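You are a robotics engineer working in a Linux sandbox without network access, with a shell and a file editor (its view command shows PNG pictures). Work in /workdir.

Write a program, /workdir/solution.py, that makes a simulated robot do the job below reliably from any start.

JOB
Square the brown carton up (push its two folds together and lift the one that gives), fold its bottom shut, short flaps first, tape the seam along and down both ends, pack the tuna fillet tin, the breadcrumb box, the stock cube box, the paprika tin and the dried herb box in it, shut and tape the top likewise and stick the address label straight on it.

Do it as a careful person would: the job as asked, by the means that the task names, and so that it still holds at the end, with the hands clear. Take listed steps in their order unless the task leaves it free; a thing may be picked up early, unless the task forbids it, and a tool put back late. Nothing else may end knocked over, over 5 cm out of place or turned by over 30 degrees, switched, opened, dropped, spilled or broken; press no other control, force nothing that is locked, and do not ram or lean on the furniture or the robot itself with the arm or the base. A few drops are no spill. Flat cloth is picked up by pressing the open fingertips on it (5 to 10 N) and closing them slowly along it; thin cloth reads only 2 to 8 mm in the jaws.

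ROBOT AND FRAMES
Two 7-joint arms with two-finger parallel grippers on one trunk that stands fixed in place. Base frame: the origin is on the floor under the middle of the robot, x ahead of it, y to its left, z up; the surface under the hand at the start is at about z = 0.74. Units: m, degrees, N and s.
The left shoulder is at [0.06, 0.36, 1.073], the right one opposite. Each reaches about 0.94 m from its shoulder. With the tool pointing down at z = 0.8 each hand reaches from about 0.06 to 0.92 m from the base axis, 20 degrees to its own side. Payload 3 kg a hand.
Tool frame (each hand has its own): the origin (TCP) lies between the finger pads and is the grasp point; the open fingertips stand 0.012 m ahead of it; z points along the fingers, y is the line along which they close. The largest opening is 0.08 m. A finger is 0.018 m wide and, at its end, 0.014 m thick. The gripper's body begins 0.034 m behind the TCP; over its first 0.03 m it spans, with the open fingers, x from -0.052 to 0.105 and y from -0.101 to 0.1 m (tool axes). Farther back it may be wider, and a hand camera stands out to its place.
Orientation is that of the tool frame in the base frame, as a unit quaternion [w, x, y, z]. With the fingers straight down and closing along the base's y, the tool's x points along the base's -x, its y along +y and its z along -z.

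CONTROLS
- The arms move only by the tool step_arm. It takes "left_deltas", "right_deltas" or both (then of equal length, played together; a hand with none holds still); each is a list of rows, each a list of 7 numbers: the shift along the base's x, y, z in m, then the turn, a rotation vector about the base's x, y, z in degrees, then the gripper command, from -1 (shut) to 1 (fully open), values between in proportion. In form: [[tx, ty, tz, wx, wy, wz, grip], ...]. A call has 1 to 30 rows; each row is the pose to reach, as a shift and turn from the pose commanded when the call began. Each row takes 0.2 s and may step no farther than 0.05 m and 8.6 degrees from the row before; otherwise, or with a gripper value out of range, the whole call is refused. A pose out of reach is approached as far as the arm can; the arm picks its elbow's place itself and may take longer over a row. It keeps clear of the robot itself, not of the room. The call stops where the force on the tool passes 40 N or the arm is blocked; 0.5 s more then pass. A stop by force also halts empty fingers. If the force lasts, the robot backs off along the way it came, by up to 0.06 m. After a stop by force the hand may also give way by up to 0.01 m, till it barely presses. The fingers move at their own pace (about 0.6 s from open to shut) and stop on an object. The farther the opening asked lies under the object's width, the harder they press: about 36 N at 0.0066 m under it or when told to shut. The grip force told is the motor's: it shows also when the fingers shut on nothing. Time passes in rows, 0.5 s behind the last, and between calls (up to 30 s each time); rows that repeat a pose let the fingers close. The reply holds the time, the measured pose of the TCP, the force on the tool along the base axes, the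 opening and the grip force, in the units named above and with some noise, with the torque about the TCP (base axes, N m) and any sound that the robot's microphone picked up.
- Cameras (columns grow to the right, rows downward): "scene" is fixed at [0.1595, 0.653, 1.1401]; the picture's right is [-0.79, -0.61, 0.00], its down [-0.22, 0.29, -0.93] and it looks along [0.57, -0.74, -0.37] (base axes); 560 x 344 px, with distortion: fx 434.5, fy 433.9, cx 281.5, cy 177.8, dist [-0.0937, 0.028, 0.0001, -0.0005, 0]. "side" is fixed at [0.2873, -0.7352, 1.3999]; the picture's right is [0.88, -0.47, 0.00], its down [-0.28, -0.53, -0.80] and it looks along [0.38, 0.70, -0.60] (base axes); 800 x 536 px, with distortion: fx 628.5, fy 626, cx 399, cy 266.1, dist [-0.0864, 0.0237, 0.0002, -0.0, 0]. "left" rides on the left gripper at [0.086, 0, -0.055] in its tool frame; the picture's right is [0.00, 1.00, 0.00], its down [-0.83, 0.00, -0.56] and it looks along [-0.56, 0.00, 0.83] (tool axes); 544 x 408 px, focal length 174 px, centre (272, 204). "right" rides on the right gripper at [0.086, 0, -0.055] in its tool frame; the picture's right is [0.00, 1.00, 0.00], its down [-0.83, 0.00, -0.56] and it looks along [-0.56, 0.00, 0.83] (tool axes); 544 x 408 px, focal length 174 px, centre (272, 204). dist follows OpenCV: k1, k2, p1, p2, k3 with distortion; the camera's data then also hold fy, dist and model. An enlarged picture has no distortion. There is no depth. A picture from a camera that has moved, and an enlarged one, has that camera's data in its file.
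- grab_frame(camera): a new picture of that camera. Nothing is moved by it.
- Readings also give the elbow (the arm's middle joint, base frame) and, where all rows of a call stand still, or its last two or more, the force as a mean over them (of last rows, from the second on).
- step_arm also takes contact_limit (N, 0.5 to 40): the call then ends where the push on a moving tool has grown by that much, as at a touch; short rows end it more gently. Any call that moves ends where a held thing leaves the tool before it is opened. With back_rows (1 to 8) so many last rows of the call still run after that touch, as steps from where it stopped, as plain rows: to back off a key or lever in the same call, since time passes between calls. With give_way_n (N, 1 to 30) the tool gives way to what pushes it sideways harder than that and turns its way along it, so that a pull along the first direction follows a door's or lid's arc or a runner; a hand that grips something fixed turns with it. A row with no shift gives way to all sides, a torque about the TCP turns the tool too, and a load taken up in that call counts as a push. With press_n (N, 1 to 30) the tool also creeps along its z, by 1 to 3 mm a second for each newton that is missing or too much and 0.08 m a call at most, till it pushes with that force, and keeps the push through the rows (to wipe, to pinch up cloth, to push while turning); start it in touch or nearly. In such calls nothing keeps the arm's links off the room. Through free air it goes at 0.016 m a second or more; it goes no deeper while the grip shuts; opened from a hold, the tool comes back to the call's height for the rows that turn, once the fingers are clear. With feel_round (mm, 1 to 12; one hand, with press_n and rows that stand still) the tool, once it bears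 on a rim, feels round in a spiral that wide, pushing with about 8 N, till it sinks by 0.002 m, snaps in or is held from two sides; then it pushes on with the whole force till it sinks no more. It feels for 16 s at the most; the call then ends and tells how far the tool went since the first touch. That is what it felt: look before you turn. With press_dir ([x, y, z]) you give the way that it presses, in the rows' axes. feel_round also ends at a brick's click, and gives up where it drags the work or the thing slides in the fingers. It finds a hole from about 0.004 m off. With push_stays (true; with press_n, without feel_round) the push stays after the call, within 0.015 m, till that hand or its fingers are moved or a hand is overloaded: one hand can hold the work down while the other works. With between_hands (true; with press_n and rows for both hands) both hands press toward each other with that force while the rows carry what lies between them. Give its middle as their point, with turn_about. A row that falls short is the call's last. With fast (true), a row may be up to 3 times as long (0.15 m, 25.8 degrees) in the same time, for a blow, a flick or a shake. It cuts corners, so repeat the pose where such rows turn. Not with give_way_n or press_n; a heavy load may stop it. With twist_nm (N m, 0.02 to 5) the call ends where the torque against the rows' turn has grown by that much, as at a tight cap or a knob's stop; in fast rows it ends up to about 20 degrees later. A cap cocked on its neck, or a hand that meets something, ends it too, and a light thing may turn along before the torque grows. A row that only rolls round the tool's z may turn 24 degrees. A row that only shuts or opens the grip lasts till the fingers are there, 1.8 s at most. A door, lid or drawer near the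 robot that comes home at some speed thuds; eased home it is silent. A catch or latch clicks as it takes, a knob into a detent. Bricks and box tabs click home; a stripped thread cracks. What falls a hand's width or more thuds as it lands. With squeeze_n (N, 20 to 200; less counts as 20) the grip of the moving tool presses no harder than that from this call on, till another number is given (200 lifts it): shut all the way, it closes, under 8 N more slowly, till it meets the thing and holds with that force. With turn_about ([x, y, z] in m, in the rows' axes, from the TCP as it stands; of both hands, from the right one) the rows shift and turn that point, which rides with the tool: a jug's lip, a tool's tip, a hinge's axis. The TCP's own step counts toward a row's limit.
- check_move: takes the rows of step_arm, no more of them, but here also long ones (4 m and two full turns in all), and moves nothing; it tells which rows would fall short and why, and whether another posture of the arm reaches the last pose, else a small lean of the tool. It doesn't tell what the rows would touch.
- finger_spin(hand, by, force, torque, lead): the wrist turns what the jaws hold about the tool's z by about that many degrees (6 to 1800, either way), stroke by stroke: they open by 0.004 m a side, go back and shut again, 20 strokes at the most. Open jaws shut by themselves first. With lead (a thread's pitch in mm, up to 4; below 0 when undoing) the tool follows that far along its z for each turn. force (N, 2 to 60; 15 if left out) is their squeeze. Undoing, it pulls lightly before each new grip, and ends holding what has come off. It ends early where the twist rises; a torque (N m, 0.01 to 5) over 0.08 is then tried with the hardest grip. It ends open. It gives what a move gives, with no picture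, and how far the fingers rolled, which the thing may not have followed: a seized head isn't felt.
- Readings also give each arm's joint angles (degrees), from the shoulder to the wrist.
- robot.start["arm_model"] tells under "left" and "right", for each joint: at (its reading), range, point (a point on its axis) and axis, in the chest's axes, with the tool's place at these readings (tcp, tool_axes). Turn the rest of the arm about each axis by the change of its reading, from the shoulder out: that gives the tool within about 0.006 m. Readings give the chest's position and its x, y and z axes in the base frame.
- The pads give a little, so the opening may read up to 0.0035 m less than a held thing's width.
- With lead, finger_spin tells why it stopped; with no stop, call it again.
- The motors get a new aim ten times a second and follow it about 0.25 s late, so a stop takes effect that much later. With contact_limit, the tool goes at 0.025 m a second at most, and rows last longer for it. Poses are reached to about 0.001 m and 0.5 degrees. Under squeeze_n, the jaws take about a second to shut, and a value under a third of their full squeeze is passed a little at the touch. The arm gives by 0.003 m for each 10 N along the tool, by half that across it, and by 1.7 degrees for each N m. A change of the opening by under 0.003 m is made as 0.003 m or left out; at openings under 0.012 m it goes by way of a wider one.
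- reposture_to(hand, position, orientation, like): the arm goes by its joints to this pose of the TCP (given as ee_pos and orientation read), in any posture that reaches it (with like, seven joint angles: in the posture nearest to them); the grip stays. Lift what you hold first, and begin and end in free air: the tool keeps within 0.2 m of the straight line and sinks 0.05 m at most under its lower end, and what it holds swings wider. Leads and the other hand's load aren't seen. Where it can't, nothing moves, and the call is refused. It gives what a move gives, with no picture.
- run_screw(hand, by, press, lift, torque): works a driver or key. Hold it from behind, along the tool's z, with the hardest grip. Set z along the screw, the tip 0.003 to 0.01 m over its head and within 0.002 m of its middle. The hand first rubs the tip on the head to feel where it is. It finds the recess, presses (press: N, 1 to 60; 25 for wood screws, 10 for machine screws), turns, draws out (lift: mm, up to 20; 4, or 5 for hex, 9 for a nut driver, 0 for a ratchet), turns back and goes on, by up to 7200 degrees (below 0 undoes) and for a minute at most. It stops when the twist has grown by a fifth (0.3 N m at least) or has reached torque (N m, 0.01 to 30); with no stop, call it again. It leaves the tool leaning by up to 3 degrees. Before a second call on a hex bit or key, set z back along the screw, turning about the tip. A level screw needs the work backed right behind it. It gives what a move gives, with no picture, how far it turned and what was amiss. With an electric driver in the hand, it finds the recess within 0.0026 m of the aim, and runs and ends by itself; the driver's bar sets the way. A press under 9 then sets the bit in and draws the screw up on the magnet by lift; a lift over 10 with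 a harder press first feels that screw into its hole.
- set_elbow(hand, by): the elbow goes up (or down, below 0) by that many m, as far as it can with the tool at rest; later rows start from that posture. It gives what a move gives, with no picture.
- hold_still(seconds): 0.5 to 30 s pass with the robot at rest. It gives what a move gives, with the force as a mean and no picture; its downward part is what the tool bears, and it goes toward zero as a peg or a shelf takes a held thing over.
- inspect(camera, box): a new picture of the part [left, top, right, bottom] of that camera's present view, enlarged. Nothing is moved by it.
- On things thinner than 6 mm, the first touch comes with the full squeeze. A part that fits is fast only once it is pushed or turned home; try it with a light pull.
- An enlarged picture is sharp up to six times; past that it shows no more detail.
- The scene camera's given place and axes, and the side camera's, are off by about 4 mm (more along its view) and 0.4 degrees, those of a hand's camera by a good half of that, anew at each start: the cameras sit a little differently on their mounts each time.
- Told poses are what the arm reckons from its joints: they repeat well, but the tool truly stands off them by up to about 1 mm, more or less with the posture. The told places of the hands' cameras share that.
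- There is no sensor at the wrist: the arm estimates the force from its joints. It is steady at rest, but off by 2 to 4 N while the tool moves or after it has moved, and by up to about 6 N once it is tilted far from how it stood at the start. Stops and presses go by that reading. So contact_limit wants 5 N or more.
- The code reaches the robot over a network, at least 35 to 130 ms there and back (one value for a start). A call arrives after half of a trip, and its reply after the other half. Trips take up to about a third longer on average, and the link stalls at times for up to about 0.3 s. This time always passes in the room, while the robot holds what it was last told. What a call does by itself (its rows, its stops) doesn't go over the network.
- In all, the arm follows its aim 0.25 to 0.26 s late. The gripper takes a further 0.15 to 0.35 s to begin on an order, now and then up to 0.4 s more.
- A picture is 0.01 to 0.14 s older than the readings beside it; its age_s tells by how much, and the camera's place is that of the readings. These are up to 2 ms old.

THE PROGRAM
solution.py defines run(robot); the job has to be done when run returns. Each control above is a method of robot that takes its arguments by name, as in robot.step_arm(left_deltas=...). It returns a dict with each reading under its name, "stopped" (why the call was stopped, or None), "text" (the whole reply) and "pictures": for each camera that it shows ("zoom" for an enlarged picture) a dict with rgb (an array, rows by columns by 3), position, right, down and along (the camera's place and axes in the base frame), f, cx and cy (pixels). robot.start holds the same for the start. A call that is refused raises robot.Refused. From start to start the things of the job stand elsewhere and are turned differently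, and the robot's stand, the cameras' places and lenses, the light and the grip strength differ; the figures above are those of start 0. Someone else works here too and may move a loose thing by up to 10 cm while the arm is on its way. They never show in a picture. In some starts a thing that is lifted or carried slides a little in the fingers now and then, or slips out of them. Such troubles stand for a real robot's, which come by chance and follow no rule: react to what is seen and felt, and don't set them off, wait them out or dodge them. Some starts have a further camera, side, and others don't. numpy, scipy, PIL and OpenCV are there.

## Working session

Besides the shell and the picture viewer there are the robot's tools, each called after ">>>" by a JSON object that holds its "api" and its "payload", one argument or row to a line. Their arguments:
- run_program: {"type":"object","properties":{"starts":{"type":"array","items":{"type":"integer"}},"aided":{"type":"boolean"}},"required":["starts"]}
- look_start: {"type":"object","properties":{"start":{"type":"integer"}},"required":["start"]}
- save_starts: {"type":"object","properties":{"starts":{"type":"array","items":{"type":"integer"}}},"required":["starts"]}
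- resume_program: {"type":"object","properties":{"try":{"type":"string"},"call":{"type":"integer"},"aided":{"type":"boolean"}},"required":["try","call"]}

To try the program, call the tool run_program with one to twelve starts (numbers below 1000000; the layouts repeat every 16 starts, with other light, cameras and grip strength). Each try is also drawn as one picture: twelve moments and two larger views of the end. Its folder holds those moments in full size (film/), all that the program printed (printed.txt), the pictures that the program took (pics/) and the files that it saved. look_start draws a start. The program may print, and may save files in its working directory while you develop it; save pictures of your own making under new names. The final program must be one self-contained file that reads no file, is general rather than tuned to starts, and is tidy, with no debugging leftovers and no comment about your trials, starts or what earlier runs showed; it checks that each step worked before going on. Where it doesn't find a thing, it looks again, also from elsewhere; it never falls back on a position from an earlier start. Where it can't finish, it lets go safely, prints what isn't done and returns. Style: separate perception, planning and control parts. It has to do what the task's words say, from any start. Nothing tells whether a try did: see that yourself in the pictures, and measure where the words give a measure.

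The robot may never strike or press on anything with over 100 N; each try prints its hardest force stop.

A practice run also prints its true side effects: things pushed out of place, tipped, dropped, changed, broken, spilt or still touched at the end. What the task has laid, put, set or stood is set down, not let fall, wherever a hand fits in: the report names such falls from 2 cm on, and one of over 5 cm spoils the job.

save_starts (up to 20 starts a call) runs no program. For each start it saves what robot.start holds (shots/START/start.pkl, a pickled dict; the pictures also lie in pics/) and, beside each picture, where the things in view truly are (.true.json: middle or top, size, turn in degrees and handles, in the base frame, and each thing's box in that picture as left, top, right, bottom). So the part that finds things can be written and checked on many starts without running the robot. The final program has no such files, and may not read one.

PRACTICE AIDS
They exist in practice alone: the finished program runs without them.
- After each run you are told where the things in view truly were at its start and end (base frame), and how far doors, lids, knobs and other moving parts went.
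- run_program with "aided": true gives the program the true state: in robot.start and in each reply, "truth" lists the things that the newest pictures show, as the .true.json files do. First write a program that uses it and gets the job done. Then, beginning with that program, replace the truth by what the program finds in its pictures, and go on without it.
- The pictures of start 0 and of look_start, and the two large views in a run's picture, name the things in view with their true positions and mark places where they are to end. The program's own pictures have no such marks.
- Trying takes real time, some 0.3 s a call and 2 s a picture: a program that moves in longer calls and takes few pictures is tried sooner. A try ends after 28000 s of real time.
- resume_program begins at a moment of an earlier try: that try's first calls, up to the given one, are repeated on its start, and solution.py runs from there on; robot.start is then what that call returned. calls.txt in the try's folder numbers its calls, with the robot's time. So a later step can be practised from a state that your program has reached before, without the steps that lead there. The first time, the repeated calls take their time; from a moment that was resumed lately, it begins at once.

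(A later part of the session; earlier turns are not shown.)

```bash
cd /workdir; wc -l src/*.py; cat src/d_control.py
```

```text
   226 src/a_geometry.py
   506 src/b_perception.py
   480 src/c_planning.py
   178 src/d_control.py
   646 src/e_job.py
  2036 total


# =============================================================================
# Control
# =============================================================================

BRISK, GENTLE = 0.04, 0.02                          # metres a row, through free air
EASY_POSTURE = [0, 18, -25, 98, 8, 67, -58]         # joint angles of a parked arm


class Stalled(Exception):
    """A step did not go as it should."""


def expect(condition, complaint):
    if not condition:
        raise Stalled(complaint)


class Arms:
    """Takes the hands through poses and keeps their latest readings."""

    def __init__(self, robot):
        self.robot, self.reading, self.heard = robot, robot.start, ""
        self.aim = {hand: self.pose(hand) for hand in HANDS}
        self.adrift = set()         # hands whose commanded pose is only roughly known

    def pose(self, hand):
        frame = Rotation.from_quat(np.roll(self.reading[f"{hand}_orientation"], -1)).as_matrix()
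        return Pose(np.array(self.reading[f"{hand}_ee_pos"]), frame, self.reading[f"{hand}_opening"])

    def force(self, hand):
        return np.array(self.reading[f"{hand}_wrist_force"])

    def holds(self, hand, width):
        """Whether the fingers press on something of at least this width."""
        return self.reading[f"{hand}_grasp_force"] > 8 and self.pose(hand).opening > width

    def move(self, hand, *poses, **options):
        return self.move_both(*({hand: pose} for pose in poses), **options)

    def shift(self, hand, *shifts, **options):
        return self.move(hand, *(shifted(self.aim[hand], shift) for shift in shifts), **options)

    def grip(self, hand, opening):
        try:
            self.move(hand, Pose(opening=opening), rest=4, step=0.01)
        except Stalled:     # a jolt halts the fingers
            self.move(hand, Pose(opening=opening), rest=4, step=0.01)
        return self.pose(hand).opening

    def hold_down(self, hand, force):
        """Keep a hand pressing on what lies under it."""
        self.move(hand, Pose(), press_n=force, press_dir=[0, 0, -1], push_stays=True, rest=8)

    def move_both(self, *stages, step=BRISK, turn=7.5, rest=0, **options):
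        """Go through stages of poses by hand; tells whether a touch that was asked for ended the move."""
        rows = self.rows(stages, step, turn)
        rows += rows[-1:] * rest
        self.heard = ""
        while rows:
            count = next((i for i, row in enumerate(rows[:30]) for hand, pose in row.items()
                          if np.linalg.norm(turn_between(self.aim[hand].frame, pose.frame)) > 160), 30)
            if self.play(rows[:count], options):
                return True
            rows = rows[count:]
        if step >= BRISK and not options:
            for hand in self.adrift & set(stages[0]):
                self.take_measured(hand)
                self.adrift.remove(hand)
        return False

    def rows(self, stages, step, turn):
        now, rows = {hand: self.aim[hand] for hand in stages[0]}, []
        for stage in stages:
            goal = {hand: Pose(*(old if new is None else new for old, new in zip(now[hand], stage[hand]))) for hand in now}
            spans = {hand: np.array([np.r_[pose.point, attitude(hand, pose.frame)] for pose in (now[hand], goal[hand])])
                     for hand in now}
            count = int(max(max(np.linalg.norm(change[:3]) / step, (np.linalg.norm(change[3:6]) + abs(change[6])) / turn)
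                            for change in (end - start for start, end in spans.values())) + 0.999) or 1
            for index in range(1, count + 1):
                between = {hand: start + (end - start) * index / count for hand, (start, end) in spans.items()}
                rows.append({hand: Pose(values[:3], frame_of(values[3:]), goal[hand].opening)
                             for hand, values in between.items()})
            now = goal
        return rows

    def play(self, rows, options):
        deltas = {f"{hand}_deltas": [[*map(float, row[hand].point - self.aim[hand].point),
                                      *map(float, turn_between(self.aim[hand].frame, row[hand].frame)),
                                      float(np.clip(2 * row[hand].opening / OPEN - 1, -1, 1))] for row in rows]
                  for hand in rows[0]}
        taken = self.order("step_arm", **deltas, **options)
        text, stopped = self.reading["text"], self.reading["stopped"]
        self.heard += "".join(line for line in text.splitlines() if line.startswith("heard"))
        self.aim.update(rows[-1])
        doubtful = not taken or "out of reach" in text
        short = doubtful and any(np.linalg.norm(self.pose(hand).point - self.aim[hand].point) > 0.004 for hand in rows[0])
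        hands = [hand for hand in HANDS if hand in rows[0] or f"({hand} hand)" in (stopped or "")]
        if stopped or short or "press_n" in options:
            for hand in hands:
                self.take_measured(hand)
        if stopped or doubtful or "press_n" in options:
            self.adrift.update(hands)
        expect(not short, "a pose was not reached")
        expect(not stopped or "contact_limit" in options and "left the tool" not in stopped, stopped)
        return bool(stopped)

    def order(self, control, **arguments):
        """Call a control and keep its readings; tells whether it took the call."""
        try:
            self.reading = getattr(self.robot, control)(**arguments)
            return True
        except self.robot.Refused:
            self.reading = self.robot.hold_still(seconds=0.5)
            return False

    def park(self, hand):
        """Take a hand out of the way, and its arm back to an easy posture if the shoulder has swung round."""
        if np.linalg.norm(self.aim[hand].point - parked(hand).point) > 0.005:
            self.travel({hand: parked(hand)})
        if np.abs(np.subtract(self.reading[f"{hand}_joint angles"], EASY_POSTURE)).max() > 35:
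            point, frame, _ = self.aim[hand]
            self.order("reposture_to", hand=hand, position=point.tolist(), like=EASY_POSTURE,
                       orientation=np.roll(Rotation.from_matrix(frame).as_quat(), 1).tolist())
            self.take_measured(hand)

    def back_off(self, hand):
        """Draw a hand back from whatever it touches."""
        back = -self.aim[hand].frame[:, 2]
        if self.aim[hand].point[2] < CRUISE - 0.03:
            self.move(hand, *(within_reach(hand, shifted(self.aim[hand], shift))
                              for shift in (back * 0.01 + Z * 0.005, back * 0.07 + Z * 0.03)), step=GENTLE)

    def take_measured(self, hand):
        self.aim[hand] = self.pose(hand)._replace(opening=self.aim[hand].opening)

    def travel(self, goals, height=CRUISE):
        """Up to a height that clears what stands about, across, and down to these poses by hand."""
        def raised(hand, pose):
            return within_reach(hand, pose._replace(point=at_height(pose.point, max(pose.point[2], height))))

        self.move_both({hand: raised(hand, self.aim[hand]) for hand in goals},
                       {hand: raised(hand, goal) for hand, goal in goals.items()}, goals)


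class Eyes:
    """Takes pictures with the cameras on the hands."""
    FINGER_ROW = 0.6        # share of the picture's height that lies above the fingers

    def __init__(self, arms):
        self.arms = arms
        self.mounts = {hand: np.zeros(6) for hand in HANDS}
        self.gains, self.first = {}, {}

    def wide(self, hand):
        picture = self.arms.robot.grab_frame(camera=hand)["pictures"][hand]
        if hand not in self.gains:
            self.gains[hand] = white_balance(picture)
        view = View(picture, self.gains[hand], self.mounts[hand])
        self.first.setdefault(hand, (view, self.arms.pose(hand)))
        return view

    def zoom(self, hand, points, margin=0.0):
        """An enlarged picture that takes in these points and a margin round them."""
        if hand not in self.first:
            self.wide(hand)
        (view, then), now = self.first[hand], self.arms.pose(hand)
        points = (points[:, None] + CORNERS * [margin, margin, 0]).reshape(-1, 3)
        pixels = view.pixels(then.point + (points - now.point) @ now.frame @ then.frame.T)
        full = np.array(view.shape[::-1])
        low, high = np.clip([pixels.min(axis=0) - 6, pixels.max(axis=0) + 6], 0, full)
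        size = full * np.clip(np.max((high - low) / full), 1 / 5, 1)
        corner = (low + high - size) / 2
        corner[1] = min(corner[1], max(high[1], self.FINGER_ROW * full[1]) - size[1])
        corner = np.clip(corner, 0, full - size)
        box = [int(round(value)) for value in (*corner, *(corner + size))]
        return View(self.arms.robot.inspect(camera=hand, box=box)["pictures"]["zoom"], self.gains[hand], self.mounts[hand])
```

```bash
cd /workdir; sed -n 1,420p src/e_job.py
```

```text
# =============================================================================
# The job
# =============================================================================

class Job:
    """The steps of the job. Each begins with a look, so that it can be tried again."""

    def __init__(self, robot):
        self.arms = Arms(robot)
        self.eyes = Eyes(self.arms)
        self.mat = self.card = self.carton = self.views = self.label = self.clutter = None
        self.gun = self.gun_home = self.seat = self.hanging = None
        self.goods = dict.fromkeys(GOODS)       # those still to be packed, as last seen
        self.taped = False                      # whether the upper flaps are

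    def steps(self):
        return [("look the bench over", self.survey),
                ("square the carton up", self.square_up),
                ("stand the carton on end", self.stand_up),
                ("fold the bottom's short flaps", self.fold_short_flaps),
                ("shut and tape the bottom", self.seal),
                ("turn the carton over", self.turn_over),
                ("spread the top's long flaps", self.open_top),
                *((f"pack the {name}", partial(self.pack, name)) for name in GOODS),
                ("fold the top's short flaps", self.fold_short_flaps),
                ("shut and tape the top", self.seal),
                ("lay the label on the carton", self.lay_label),
                ("press the label down", self.press_label)]

    # ---- looking --------------------------------------------------------------------------------

    def survey(self):
        for y in (-0.3, -0.5, -0.15):
            self.arms.travel({"left": above("left", 0.6, y + 0.45), "right": above("right", 0.6, y)})
            views = [self.eyes.wide(hand) for hand in HANDS]
            self.mat = find_mat(views[1])
            if self.mat is not None:
                break
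        expect(self.mat is not None, "the mat is not to be seen")
        self.arms.travel({hand: beside(hand, work_spot(self.mat)) for hand in HANDS})
        views += [self.eyes.zoom(hand, mat_box(self.mat).corners(), 0.025) for hand in HANDS]
        self.eyes.mounts, self.mat = calibrate_mounts(views, HANDS * 2, self.mat)
        self.card, self.clutter = find_card(views[1], self.mat), Clutter(self.mat)
        self.look_for_gun()
        expect(self.look_at_goods("label"), "the label is not to be seen")

    def search(self, hand, places, reach, find):
        """Look at the bench round each place in turn, until the thing is found."""
        for x, y in places:
            self.arms.travel({hand: above(hand, min(x - 0.04, 0.68), y)})
            found = find(self.eyes.zoom(hand, Box(np.array([x, y, TABLE + 0.04]), 0, (*reach, 0.08)).corners()))
            if found is not None:
                return found
        return None

    def look_for_gun(self):
        places = [(0.7, self.mat[1] - offset) for offset in (0.33, 0.22, 0.42, 0.1)]
        gun = self.search("right", places, (0.42, 0.3), find_gun)
        expect(gun, "the tape gun is not to be seen")
        self.gun = gun

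    def look_at_goods(self, wanted):
        """Note where the goods, the label and the clutter are; gives the wanted thing, if it shows from anywhere."""
        def note(view):
            found = {name: find_good(view, name, name == wanted) for name in self.goods}
            self.goods.update({name: box for name, box in found.items() if box})
            found["label"] = find_label(view, LABEL_HEIGHT)
            self.label = found["label"] or self.label
            if self.label:
                carton = carton_boxes(self.carton) if self.carton and not self.carton.lying else []
                self.clutter.update(view, [*filter(None, self.goods.values()), *label_boxes(self.label), mat_box(self.mat), *carton])
            return found[wanted]

        places = [(x, self.mat[1] + offset) for x, offset in ((0.73, 0.35), (0.66, 0.28), (0.73, 0.48), (0.6, 0.45))]
        return self.search("left", places, (0.44, 0.44), note)

    def obstacles(self, but=None):
        goods = [box for name, box in self.goods.items() if name != but]
        return list(filter(None, [self.card, self.clutter, *gun_boxes(self.gun), *label_boxes(self.label), *goods]))

    def locate(self, guess, unsure=(), hands=HANDS, skew_spread=3, others=()):
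        """Find the carton, which has about this shape or one of the others, from beside it."""
        for margin, aside in ((0.06 if others else 0.008, 0), (0.1, 0), (0.1, -0.06)):
            self.arms.move_both({hand: beside(hand, guess.centre + X * aside) for hand in hands})
            self.views = [self.eyes.zoom(hand, carton_strokes(guess)[:, 0], margin) for hand in hands]
            carton, support = max((find_carton(self.views, shape, self.mat, unsure, skew_spread) for shape in (guess, *others)),
                                  key=lambda found: found[1])
            if support > 0.55 and np.linalg.norm(carton.centre - guess.centre) < margin + 0.03:
                break
        if "left" in hands:
            self.arms.shift("left", Y * 0.1)
        expect(support > 0.55, "the carton is not to be seen as it should be")
        self.carton = carton
        return carton

    def locate_flat(self):
        for x, margin in ((0.62, 0.045), (0.56, 0.12), (0.68, 0.12)):
            self.arms.travel({"right": above("right", x, self.mat[1])})
            views = [self.eyes.zoom("right", mat_box(self.mat).corners(), margin)]
            guess = place_carton(views, Carton(*self.mat[:2], -90, FLAT_SKEW, lying=True), self.mat, 60)
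            self.carton, support = fit_carton(views, guess, 0.1, 0.1)
            if support > 0.5:
                return self.carton
        raise Stalled("the flat carton is not to be seen")

    # ---- squaring up ----------------------------------------------------------------------------

    def square_up(self):
        if self.carton and self.carton.skew > 62:
            return
        goal = plan_squaring(self.mat, self.obstacles())
        merit = partial(squaring_merit, mat=self.mat, obstacles=self.obstacles())
        for slides in range(6):
            flat = self.locate_flat()
            near = np.linalg.norm(flat.centre - goal.centre) < 0.015 and abs(flat.yaw - goal.yaw) < 2.5 + 0.5 * slides
            if near and merit(flat) > merit(goal) - 0.003 * (1 + slides):
                break
            self.slide_flat(flat, goal)
        else:
            raise Stalled("the flat carton does not slide into place")
        arms, path = self.arms, Squaring(flat)
        apart = path.both(FLAT_SKEW, -0.013)
        arms.travel({hand: shifted(pose, Z * 0.012) for hand, pose in apart.items()})
        arms.move_both(apart, path.both(FLAT_SKEW, 0.016), step=0.004, rest=2)
        arms.move_both(*(path.both(angle, 0.016) for angle in (4, 6, 8, 10, 13, 16, 20)), step=0.003)
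        expect(-arms.force("left") @ flat.along > 12, "the fold does not rise")
        arms.move_both(*(path.both(angle, np.interp(angle, (66, 72), (0.004, 0.002)), np.interp(angle, (66, 84), (0, 0.005)))
                         for angle in range(24, 85, 6)), step=0.01, rest=1)
        arms.shift("left", Z * 0.003 - flat.along * 0.012, Z * 0.1 - flat.along * 0.05)
        arms.travel({"left": beside("left", flat.centre + Y * 0.1)})
        # Card springs back, so the folds are bent well past square.
        arms.move("right", *(path.right(angle, 0, np.interp(angle, (100, 125), (0.005, 0.007)))
                             for angle in (*range(90, 130, 6), 134)), step=0.015, rest=1)
        arms.move("right", *(path.right(angle, 0, np.interp(angle, (100, 125), (-0.003, 0.005)))
                             for angle in range(128, 73, -6)), step=0.015, rest=1)
        arms.shift("right", flat.along * 0.03 + Z * 0.05, flat.along * 0.03 + Z * 0.15)
        expect(self.locate(path.result(76), skew_spread=8).skew > 62, "the carton does not stay open")

    def slide_flat(self, flat, goal):
        arms = self.arms
        arms.travel({"right": Pose(at_height(flat.centre, MAT + 0.028), down(flat.yaw + 90), OPEN)})
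        arms.move("right", Pose(), press_n=6, rest=8)
        arms.move("right", *sliding(flat, goal, self.mat, arms.aim["right"].point[2]), press_n=6, step=0.01, turn=2)
        arms.shift("right", Z * 0.1)

    def stand_up(self):
        """Take the carton by a flap and stand it on the work spot."""
        arms, carton = self.arms, self.carton
        goal = Carton(*work_spot(self.mat)[:2], 6, carton.skew, on_flaps=True)
        if np.linalg.norm(carton.centre - goal.centre) < 0.025 and abs(carton.yaw - goal.yaw) < 10:
            return
        grasp = pinch(carton, upper_hinge(carton), 60) if carton.lying else standing(carton)
        back = -grasp.frame[:, 2]
        under = np.cross(grasp.frame[:, 2], carton.along) * carton.lying
        arms.travel({"left": beside("left", goal.centre + Y * 0.15),
                     "right": shifted(grasp, back * 0.08 + Z * 0.06)._replace(opening=OPEN)})
        arms.move("right", shifted(grasp, under * 0.015 + back * 0.05), shifted(grasp, under * 0.015))
        arms.move("right", shifted(grasp, under * 0.01)._replace(opening=0.03), grasp._replace(opening=SHUT), step=0.003, rest=3)
        try:
            expect(arms.pose("right").opening > 0.0015, "the fingers miss the flap")
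            arms.move("right", *(standing_up(carton) if carton.lying else [shifted(grasp, Z * 0.04)]))
            arms.move("right", shifted(standing(goal), Z * 0.025), rest=1)
            arms.move("right", shifted(standing(goal), -Z * 0.008), step=0.004, contact_limit=8)
        finally:
            arms.grip("right", 0.04)
        arms.shift("right", Z * 0.07)
        arms.park("right")
        self.locate(goal)

    # ---- flaps ----------------------------------------------------------------------------------

    def spread_long_flaps(self, angle):
        """Bend both long flaps outward, so that a hand has room between them."""
        def fingers(angle, radius, gap=0.0):
            return {hand: spreading(self.carton, hand, angle, radius, gap) for hand in HANDS}

        inside = fingers(0, 0.058, 0.012)
        self.arms.move_both({hand: shifted(pose, Z * 0.055) for hand, pose in inside.items()}, inside)
        self.arms.move_both(*(fingers(bend, np.interp(bend, (60, 70), (0.058, 0.05))) for bend in (*range(0, angle, 10), angle)),
                            step=0.008, rest=1)
        sprung = 0.55 * (angle - 8)
        self.arms.move_both(*(fingers(bend, 0.055) for bend in np.arange(angle - 10, sprung - 20, -10)), step=0.015)
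        self.arms.move_both({hand: shifted(self.arms.aim[hand], Z * 0.08 + Y * SIDE[hand] * 0.02) for hand in HANDS})
        self.locate(self.carton.with_folds(left=-sprung, right=-sprung), HANDS)

    def open_top(self):
        self.spread_long_flaps(165)
        expect(max(self.carton.fold(hand) for hand in HANDS) < -70, "the long flaps do not stay spread")

    def fold_short_flaps(self):
        self.locate(self.carton, WALLS)
        if max(self.carton.fold(hand) for hand in HANDS) > -25:
            self.spread_long_flaps(80)
        for name in ("near", "far"):
            carton, start = self.carton, self.carton.fold(name)
            if start > 48:
                continue
            tips = [folding_short(carton, name, angle)
                    for angle in (start, *(a for a in (5, 10, 15, 22, *range(30, 101, 10)) if a > start + 2))]
            self.arms.move("right", shifted(tips[0], Z * 0.04), shifted(tips[0], Z * 0.008), rest=2)
            self.arms.move("right", *tips, step=0.006)
            self.arms.move("right", *(folding_short(carton, name, angle) for angle in (110, 120, 125)),
                           step=0.005, rest=1, contact_limit=18)
            self.arms.move("right", *(folding_short(carton, name, angle) for angle in range(110, 49, -10)), step=0.012)
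            self.arms.shift("right", Z * 0.09)
            self.locate(replace(carton.with_folds(**{name: 62}), skew=max(carton.skew, 86)), [name])
            expect(self.carton.fold(name) > 48, f"the {name} flap does not stay folded")

    def fold_long_flap(self, hand, offset=0.0):
        carton, start = self.carton, self.carton.fold(hand)
        outward = carton.wall(hand)[1]
        behind = folding_long(carton, hand, start - 21, offset)
        self.arms.move(hand, shifted(behind, Z * 0.12 + outward * 0.06), shifted(behind, outward * 0.05), behind)
        self.arms.move(hand, *(folding_long(carton, hand, angle, offset) for angle in np.arange(90, start - 15, -10)[::-1]),
                       step=0.009, rest=1)

    def shut_long_flaps(self):
        """Fold the long flaps over the short ones; the left hand ends holding both down at the near end."""
        arms, carton = self.arms, self.carton
        if carton.fold("right") < 0:
            hold = holding_short(carton)
            arms.move("right", shifted(hold, Z * 0.1), shifted(hold, Z * 0.045))
            arms.move("right", hold, step=0.008, rest=1)
            self.fold_long_flap("left")
            arms.shift("right", Z * 0.12, Z * 0.12 - carton.across * 0.15)
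        else:
            self.fold_long_flap("left")
        self.fold_long_flap("right", 0.05)
        arms.move("right", folding_long(carton, "right", 96, 0.05), step=0.004)
        arms.move("left", on_lid(carton, -0.04, 0.027, 0.002), on_lid(carton, -0.06, 0.02, 0.002, 20),
                  on_lid(carton, -0.07, 0, 0.002, 45), step=0.01, turn=4)
        arms.move("left", on_lid(carton, -0.07, 0, -0.006, 45), step=0.004, rest=1)
        arms.shift("right", Z * 0.05 - carton.across * 0.05, Z * 0.1 - carton.across * 0.16)

    # ---- taping ---------------------------------------------------------------------------------

    def seal(self):
        self.return_gun()
        if min(self.carton.fold(hand) for hand in HANDS) < 65 or not self.looks_taped():
            self.shut_long_flaps()
            for _ in range(3):
                if self.use_gun():
                    break
                self.arms.hold_down("left", 12)
            self.arms.shift("left", (Z + Y) * 0.05, Z * 0.12 + Y * 0.12)
            self.return_gun()
            expect(self.looks_taped(), "the tape does not cover the seam and both ends")
        self.taped = True

    def use_gun(self):
        """Tape the flaps that the left hand holds down; tells whether the gun got to the end."""
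        self.locate(replace(self.carton, flaps=(90,) * 4), hands=["right"])
        self.take_gun()
        try:
            self.lay_tape()
            return True
        except Stalled as trouble:
            print(f"Trying again: {trouble}.")
            return False
        finally:
            self.put_gun_down()

    def looks_taped(self):
        carton = self.locate(replace(self.carton, flaps=(90,) * 4))
        taped = seam_is_taped(self.views, carton)
        for name in ("near", "far") if taped else ():
            self.arms.travel({"right": over_end(carton, name)}, carton.lid[2] + 0.15)
            wall = Box(carton.wall(name)[0] + Z * 0.02, carton.yaw, (0.03, WIDTH, DEPTH))
            taped &= end_is_taped(self.eyes.zoom("right", wall.corners()), carton, name)
        self.arms.park("right")
        return taped

    def return_gun(self):
        """If the gun has been moved, see that it lies where it was taken from."""
        for _ in range(3) if self.gun_home else ():
            self.look_for_gun()
            if np.linalg.norm(self.gun.hub - self.gun_home.hub) < 0.025 and abs(self.gun.yaw - self.gun_home.yaw) < 12:
                self.gun_home = None
                break
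            self.take_gun()
            self.put_gun_down()
        expect(self.gun_home is None, "the tape gun is not back in its place")

    def take_gun(self):
        arms = self.arms
        self.look_for_gun()
        for _ in range(6):
            seen, grasp = self.gun, gun_grasp(self.gun)
            arms.travel({"right": shifted(grasp, Z * 0.15 - heading(seen.yaw) * 0.01)})
            gun = find_gun(self.eyes.zoom("right", Box(seen.hub - heading(seen.yaw) * 0.05, seen.yaw, (0.24, 0.2, 0)).corners()))
            if gun is None or np.linalg.norm(gun.hub - seen.hub) > 0.01:
                self.look_for_gun()
                continue
            self.gun, grasp = gun, gun_grasp(gun)
            arms.move("right", shifted(grasp, Z * 0.045))
            if not arms.move("right", grasp, step=0.004, contact_limit=10) and 0.016 < arms.grip("right", SHUT) < 0.027:
                self.gun_home = self.gun_home or gun
                with suppress(Stalled):
                    arms.shift("right", *(Z * height for height in (0.004, 0.012, SKIM)), step=GENTLE, rest=1)
                if self.holds_gun():
                    return
            arms.grip("right", grasp.opening)
        raise Stalled("the tape gun cannot be grasped")

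    def holds_gun(self):
        return self.arms.holds("right", 0.016)

    def look_at_seat(self):
        self.seat = find_seat(self.eyes.wide("right"), self.arms.pose("right"))
        return self.seat

    def gun_sits_well(self):
        return self.look_at_seat() is not None and self.seat.slide < 0.025

    def check_seat(self):
        expect(self.gun_sits_well(), "the tape gun has slipped")
        self.hanging = self.arms.force("right")

    def put_gun_down(self):
        """Lay the gun where it was taken from, or take the hand away if it has fallen."""
        arms, rest, swing = self.arms, gun_grasp(self.gun_home), gun_swing(self.carton)
        for _ in range(3):
            with suppress(Stalled):
                if arms.aim["right"].frame[2, 2] > -0.1:
                    self.withdraw_gun(swing[-1])
                upright = arms.aim["right"].frame[2, 2] + 0.01
                if self.holds_gun():
                    self.skim([pose for pose in swing[::-1] if pose.frame[2, 2] < upright])
                    self.skim([shifted(rest, Z * SKIM)._replace(opening=SHUT)])
                break
        if self.holds_gun():
            arms.move("right", Pose(at_height(arms.aim["right"].point, rest.point[2] - 0.003)), step=0.004, contact_limit=12)
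        arms.grip("right", rest.opening)
        arms.travel({"right": Pose(at_height(arms.aim["right"].point, CRUISE), rest.frame)})

    def withdraw_gun(self, side):
        """Take the hanging gun off the carton and down to this pose; on the way it has room to slide in the fingers."""
        arms, carton, high = self.arms, self.carton, shifted(side, Z * 0.085)
        along = (arms.aim["right"].point - carton.centre) @ carton.along
        if along > END and self.holds_gun():
            self.skim(round_corner(carton)[:1])
        else:
            off = shifted(arms.aim["right"], carton.along * 0.012 * np.sign(along) + Z * 0.012)
            way = high.point - off.point
            aside = shifted(off, carton.across * min(way @ carton.across, 0) + Z * max(way[2], 0))
            arms.move("right", within_reach("right", off), within_reach("right", aside), step=GENTLE)
        if self.holds_gun():
            self.skim([high])
            self.skim([side], step=0.005, contact_limit=10)

    def skim(self, poses, step=GENTLE, **options):
        """Take the gun through these poses, as it sits in the fingers now."""
        seat = self.look_at_seat() or Seat(0, 0, 0)
        self.arms.move("right", *(seated(pose, seat) for pose in poses), step=step, **options)

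    def roll(self, *places, step=0.005):
        """Take the roller through these places; tells whether tape came off the roll."""
        self.arms.move("right", *(seated(rolling(self.carton, *place), self.seat) for place in places), step=step, turn=4)
        expect("thud" not in self.arms.heard, "the tape gun has slipped")
        return "rip" in self.arms.heard

    def start_strip(self, place, inward, depth):
        """Ease the roller against the card until it lays tape or bears down firmly; gives the place to roll on from."""
        for travelled in np.arange(0, depth, 0.002):
            if self.roll(np.add(place, np.multiply(inward, travelled))):
                return np.add(place, np.multiply(inward, travelled + 0.001))
            if (self.arms.force("right") - self.hanging)[2] > 10:
                return np.add(place, np.multiply(inward, travelled - 0.001))
        raise Stalled("the tape does not take")

    def roll_along_top(self, place, until, lean):
        """Roll toward the robot, bearing down more wherever the roll falls silent."""
        silent, count = 0.0, int((place[0] - until) / 0.012) + 1
        stride = np.array([until - place[0], 0, lean - place[2]]) / count
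        for _ in range(count):
            place = place + stride
            silent = 0.0 if self.roll(place, step=0.007) else silent - stride[0]
            if silent > 0.03:
                place, silent = self.start_strip(place, (0, -1, 0), 0.008), 0.0
        return place

    def lay_tape(self):
        """Up the far wall, along the seam, down the near wall, and cut."""
        arms, carton = self.arms, self.carton
        arms.move("right", *gun_swing(carton), step=GENTLE)
        self.check_seat()
        arms.move("right", *(seated(pose, self.seat) for pose in round_corner(carton)), step=0.01)
        self.check_seat()
        self.roll((END + 0.022, -0.04, 5), step=GENTLE)
        along, _, _ = self.start_strip((END + 0.014, -0.04, 5), (-1, 0, 0), 0.022)
        self.roll((along, -0.04, 5), (along, -0.027, 5))
        if not self.roll((along, -0.009, 5)):
            along, _, _ = self.start_strip((along - 0.001, -0.009, 5), (-1, 0, 0), 0.008)
        self.roll((along, -0.007, 5), (along + 0.009, -0.002, 5))
        self.check_seat()
        self.roll((along + 0.006, 0.013, 10), (END, 0.017, 15), (END - 0.012, 0.017, 25))
        place = self.start_strip((END - 0.012, 0.015, 25), (0, -1, 0), 0.022)
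        place = self.roll_along_top(place, 0.02, 25)
        side = on_lid(carton, 0.02, 0.055, 0.004)
        arms.shift("left", Z * 0.02, Z * 0.05 + carton.across * 0.1)
        arms.move("left", shifted(side, Z * 0.03 + carton.across * 0.06), side)
        arms.hold_down("left", 14)
        place = self.roll_along_top(place, -0.04, 50)
        _, height, _ = self.roll_along_top(place, 0.004 - END, 50)
        self.roll((0.004 - END, height + 0.009, 50), (-END - 0.02, height + 0.009, 50),
                  (-END - 0.029, 0.004, 50), (-END - 0.029, -0.018, 50))
        along, _, _ = self.start_strip((-END - 0.021, -0.018, 50), (1, 0, 0), 0.024)
        if not self.roll((along, -0.012, 50), (along, -0.043, 50)):
            along, _, _ = self.start_strip((along + 0.001, -0.043, 50), (1, 0, 0), 0.008)
        for lean in range(46, 25, -4):
            self.roll((along, -0.043, lean))
            if "snap" in arms.heard:
                break
        self.roll((along - 0.035, -0.043, lean), step=0.01)

    # ---- turning over ---------------------------------------------------------------------------

    def turn_over(self):
```

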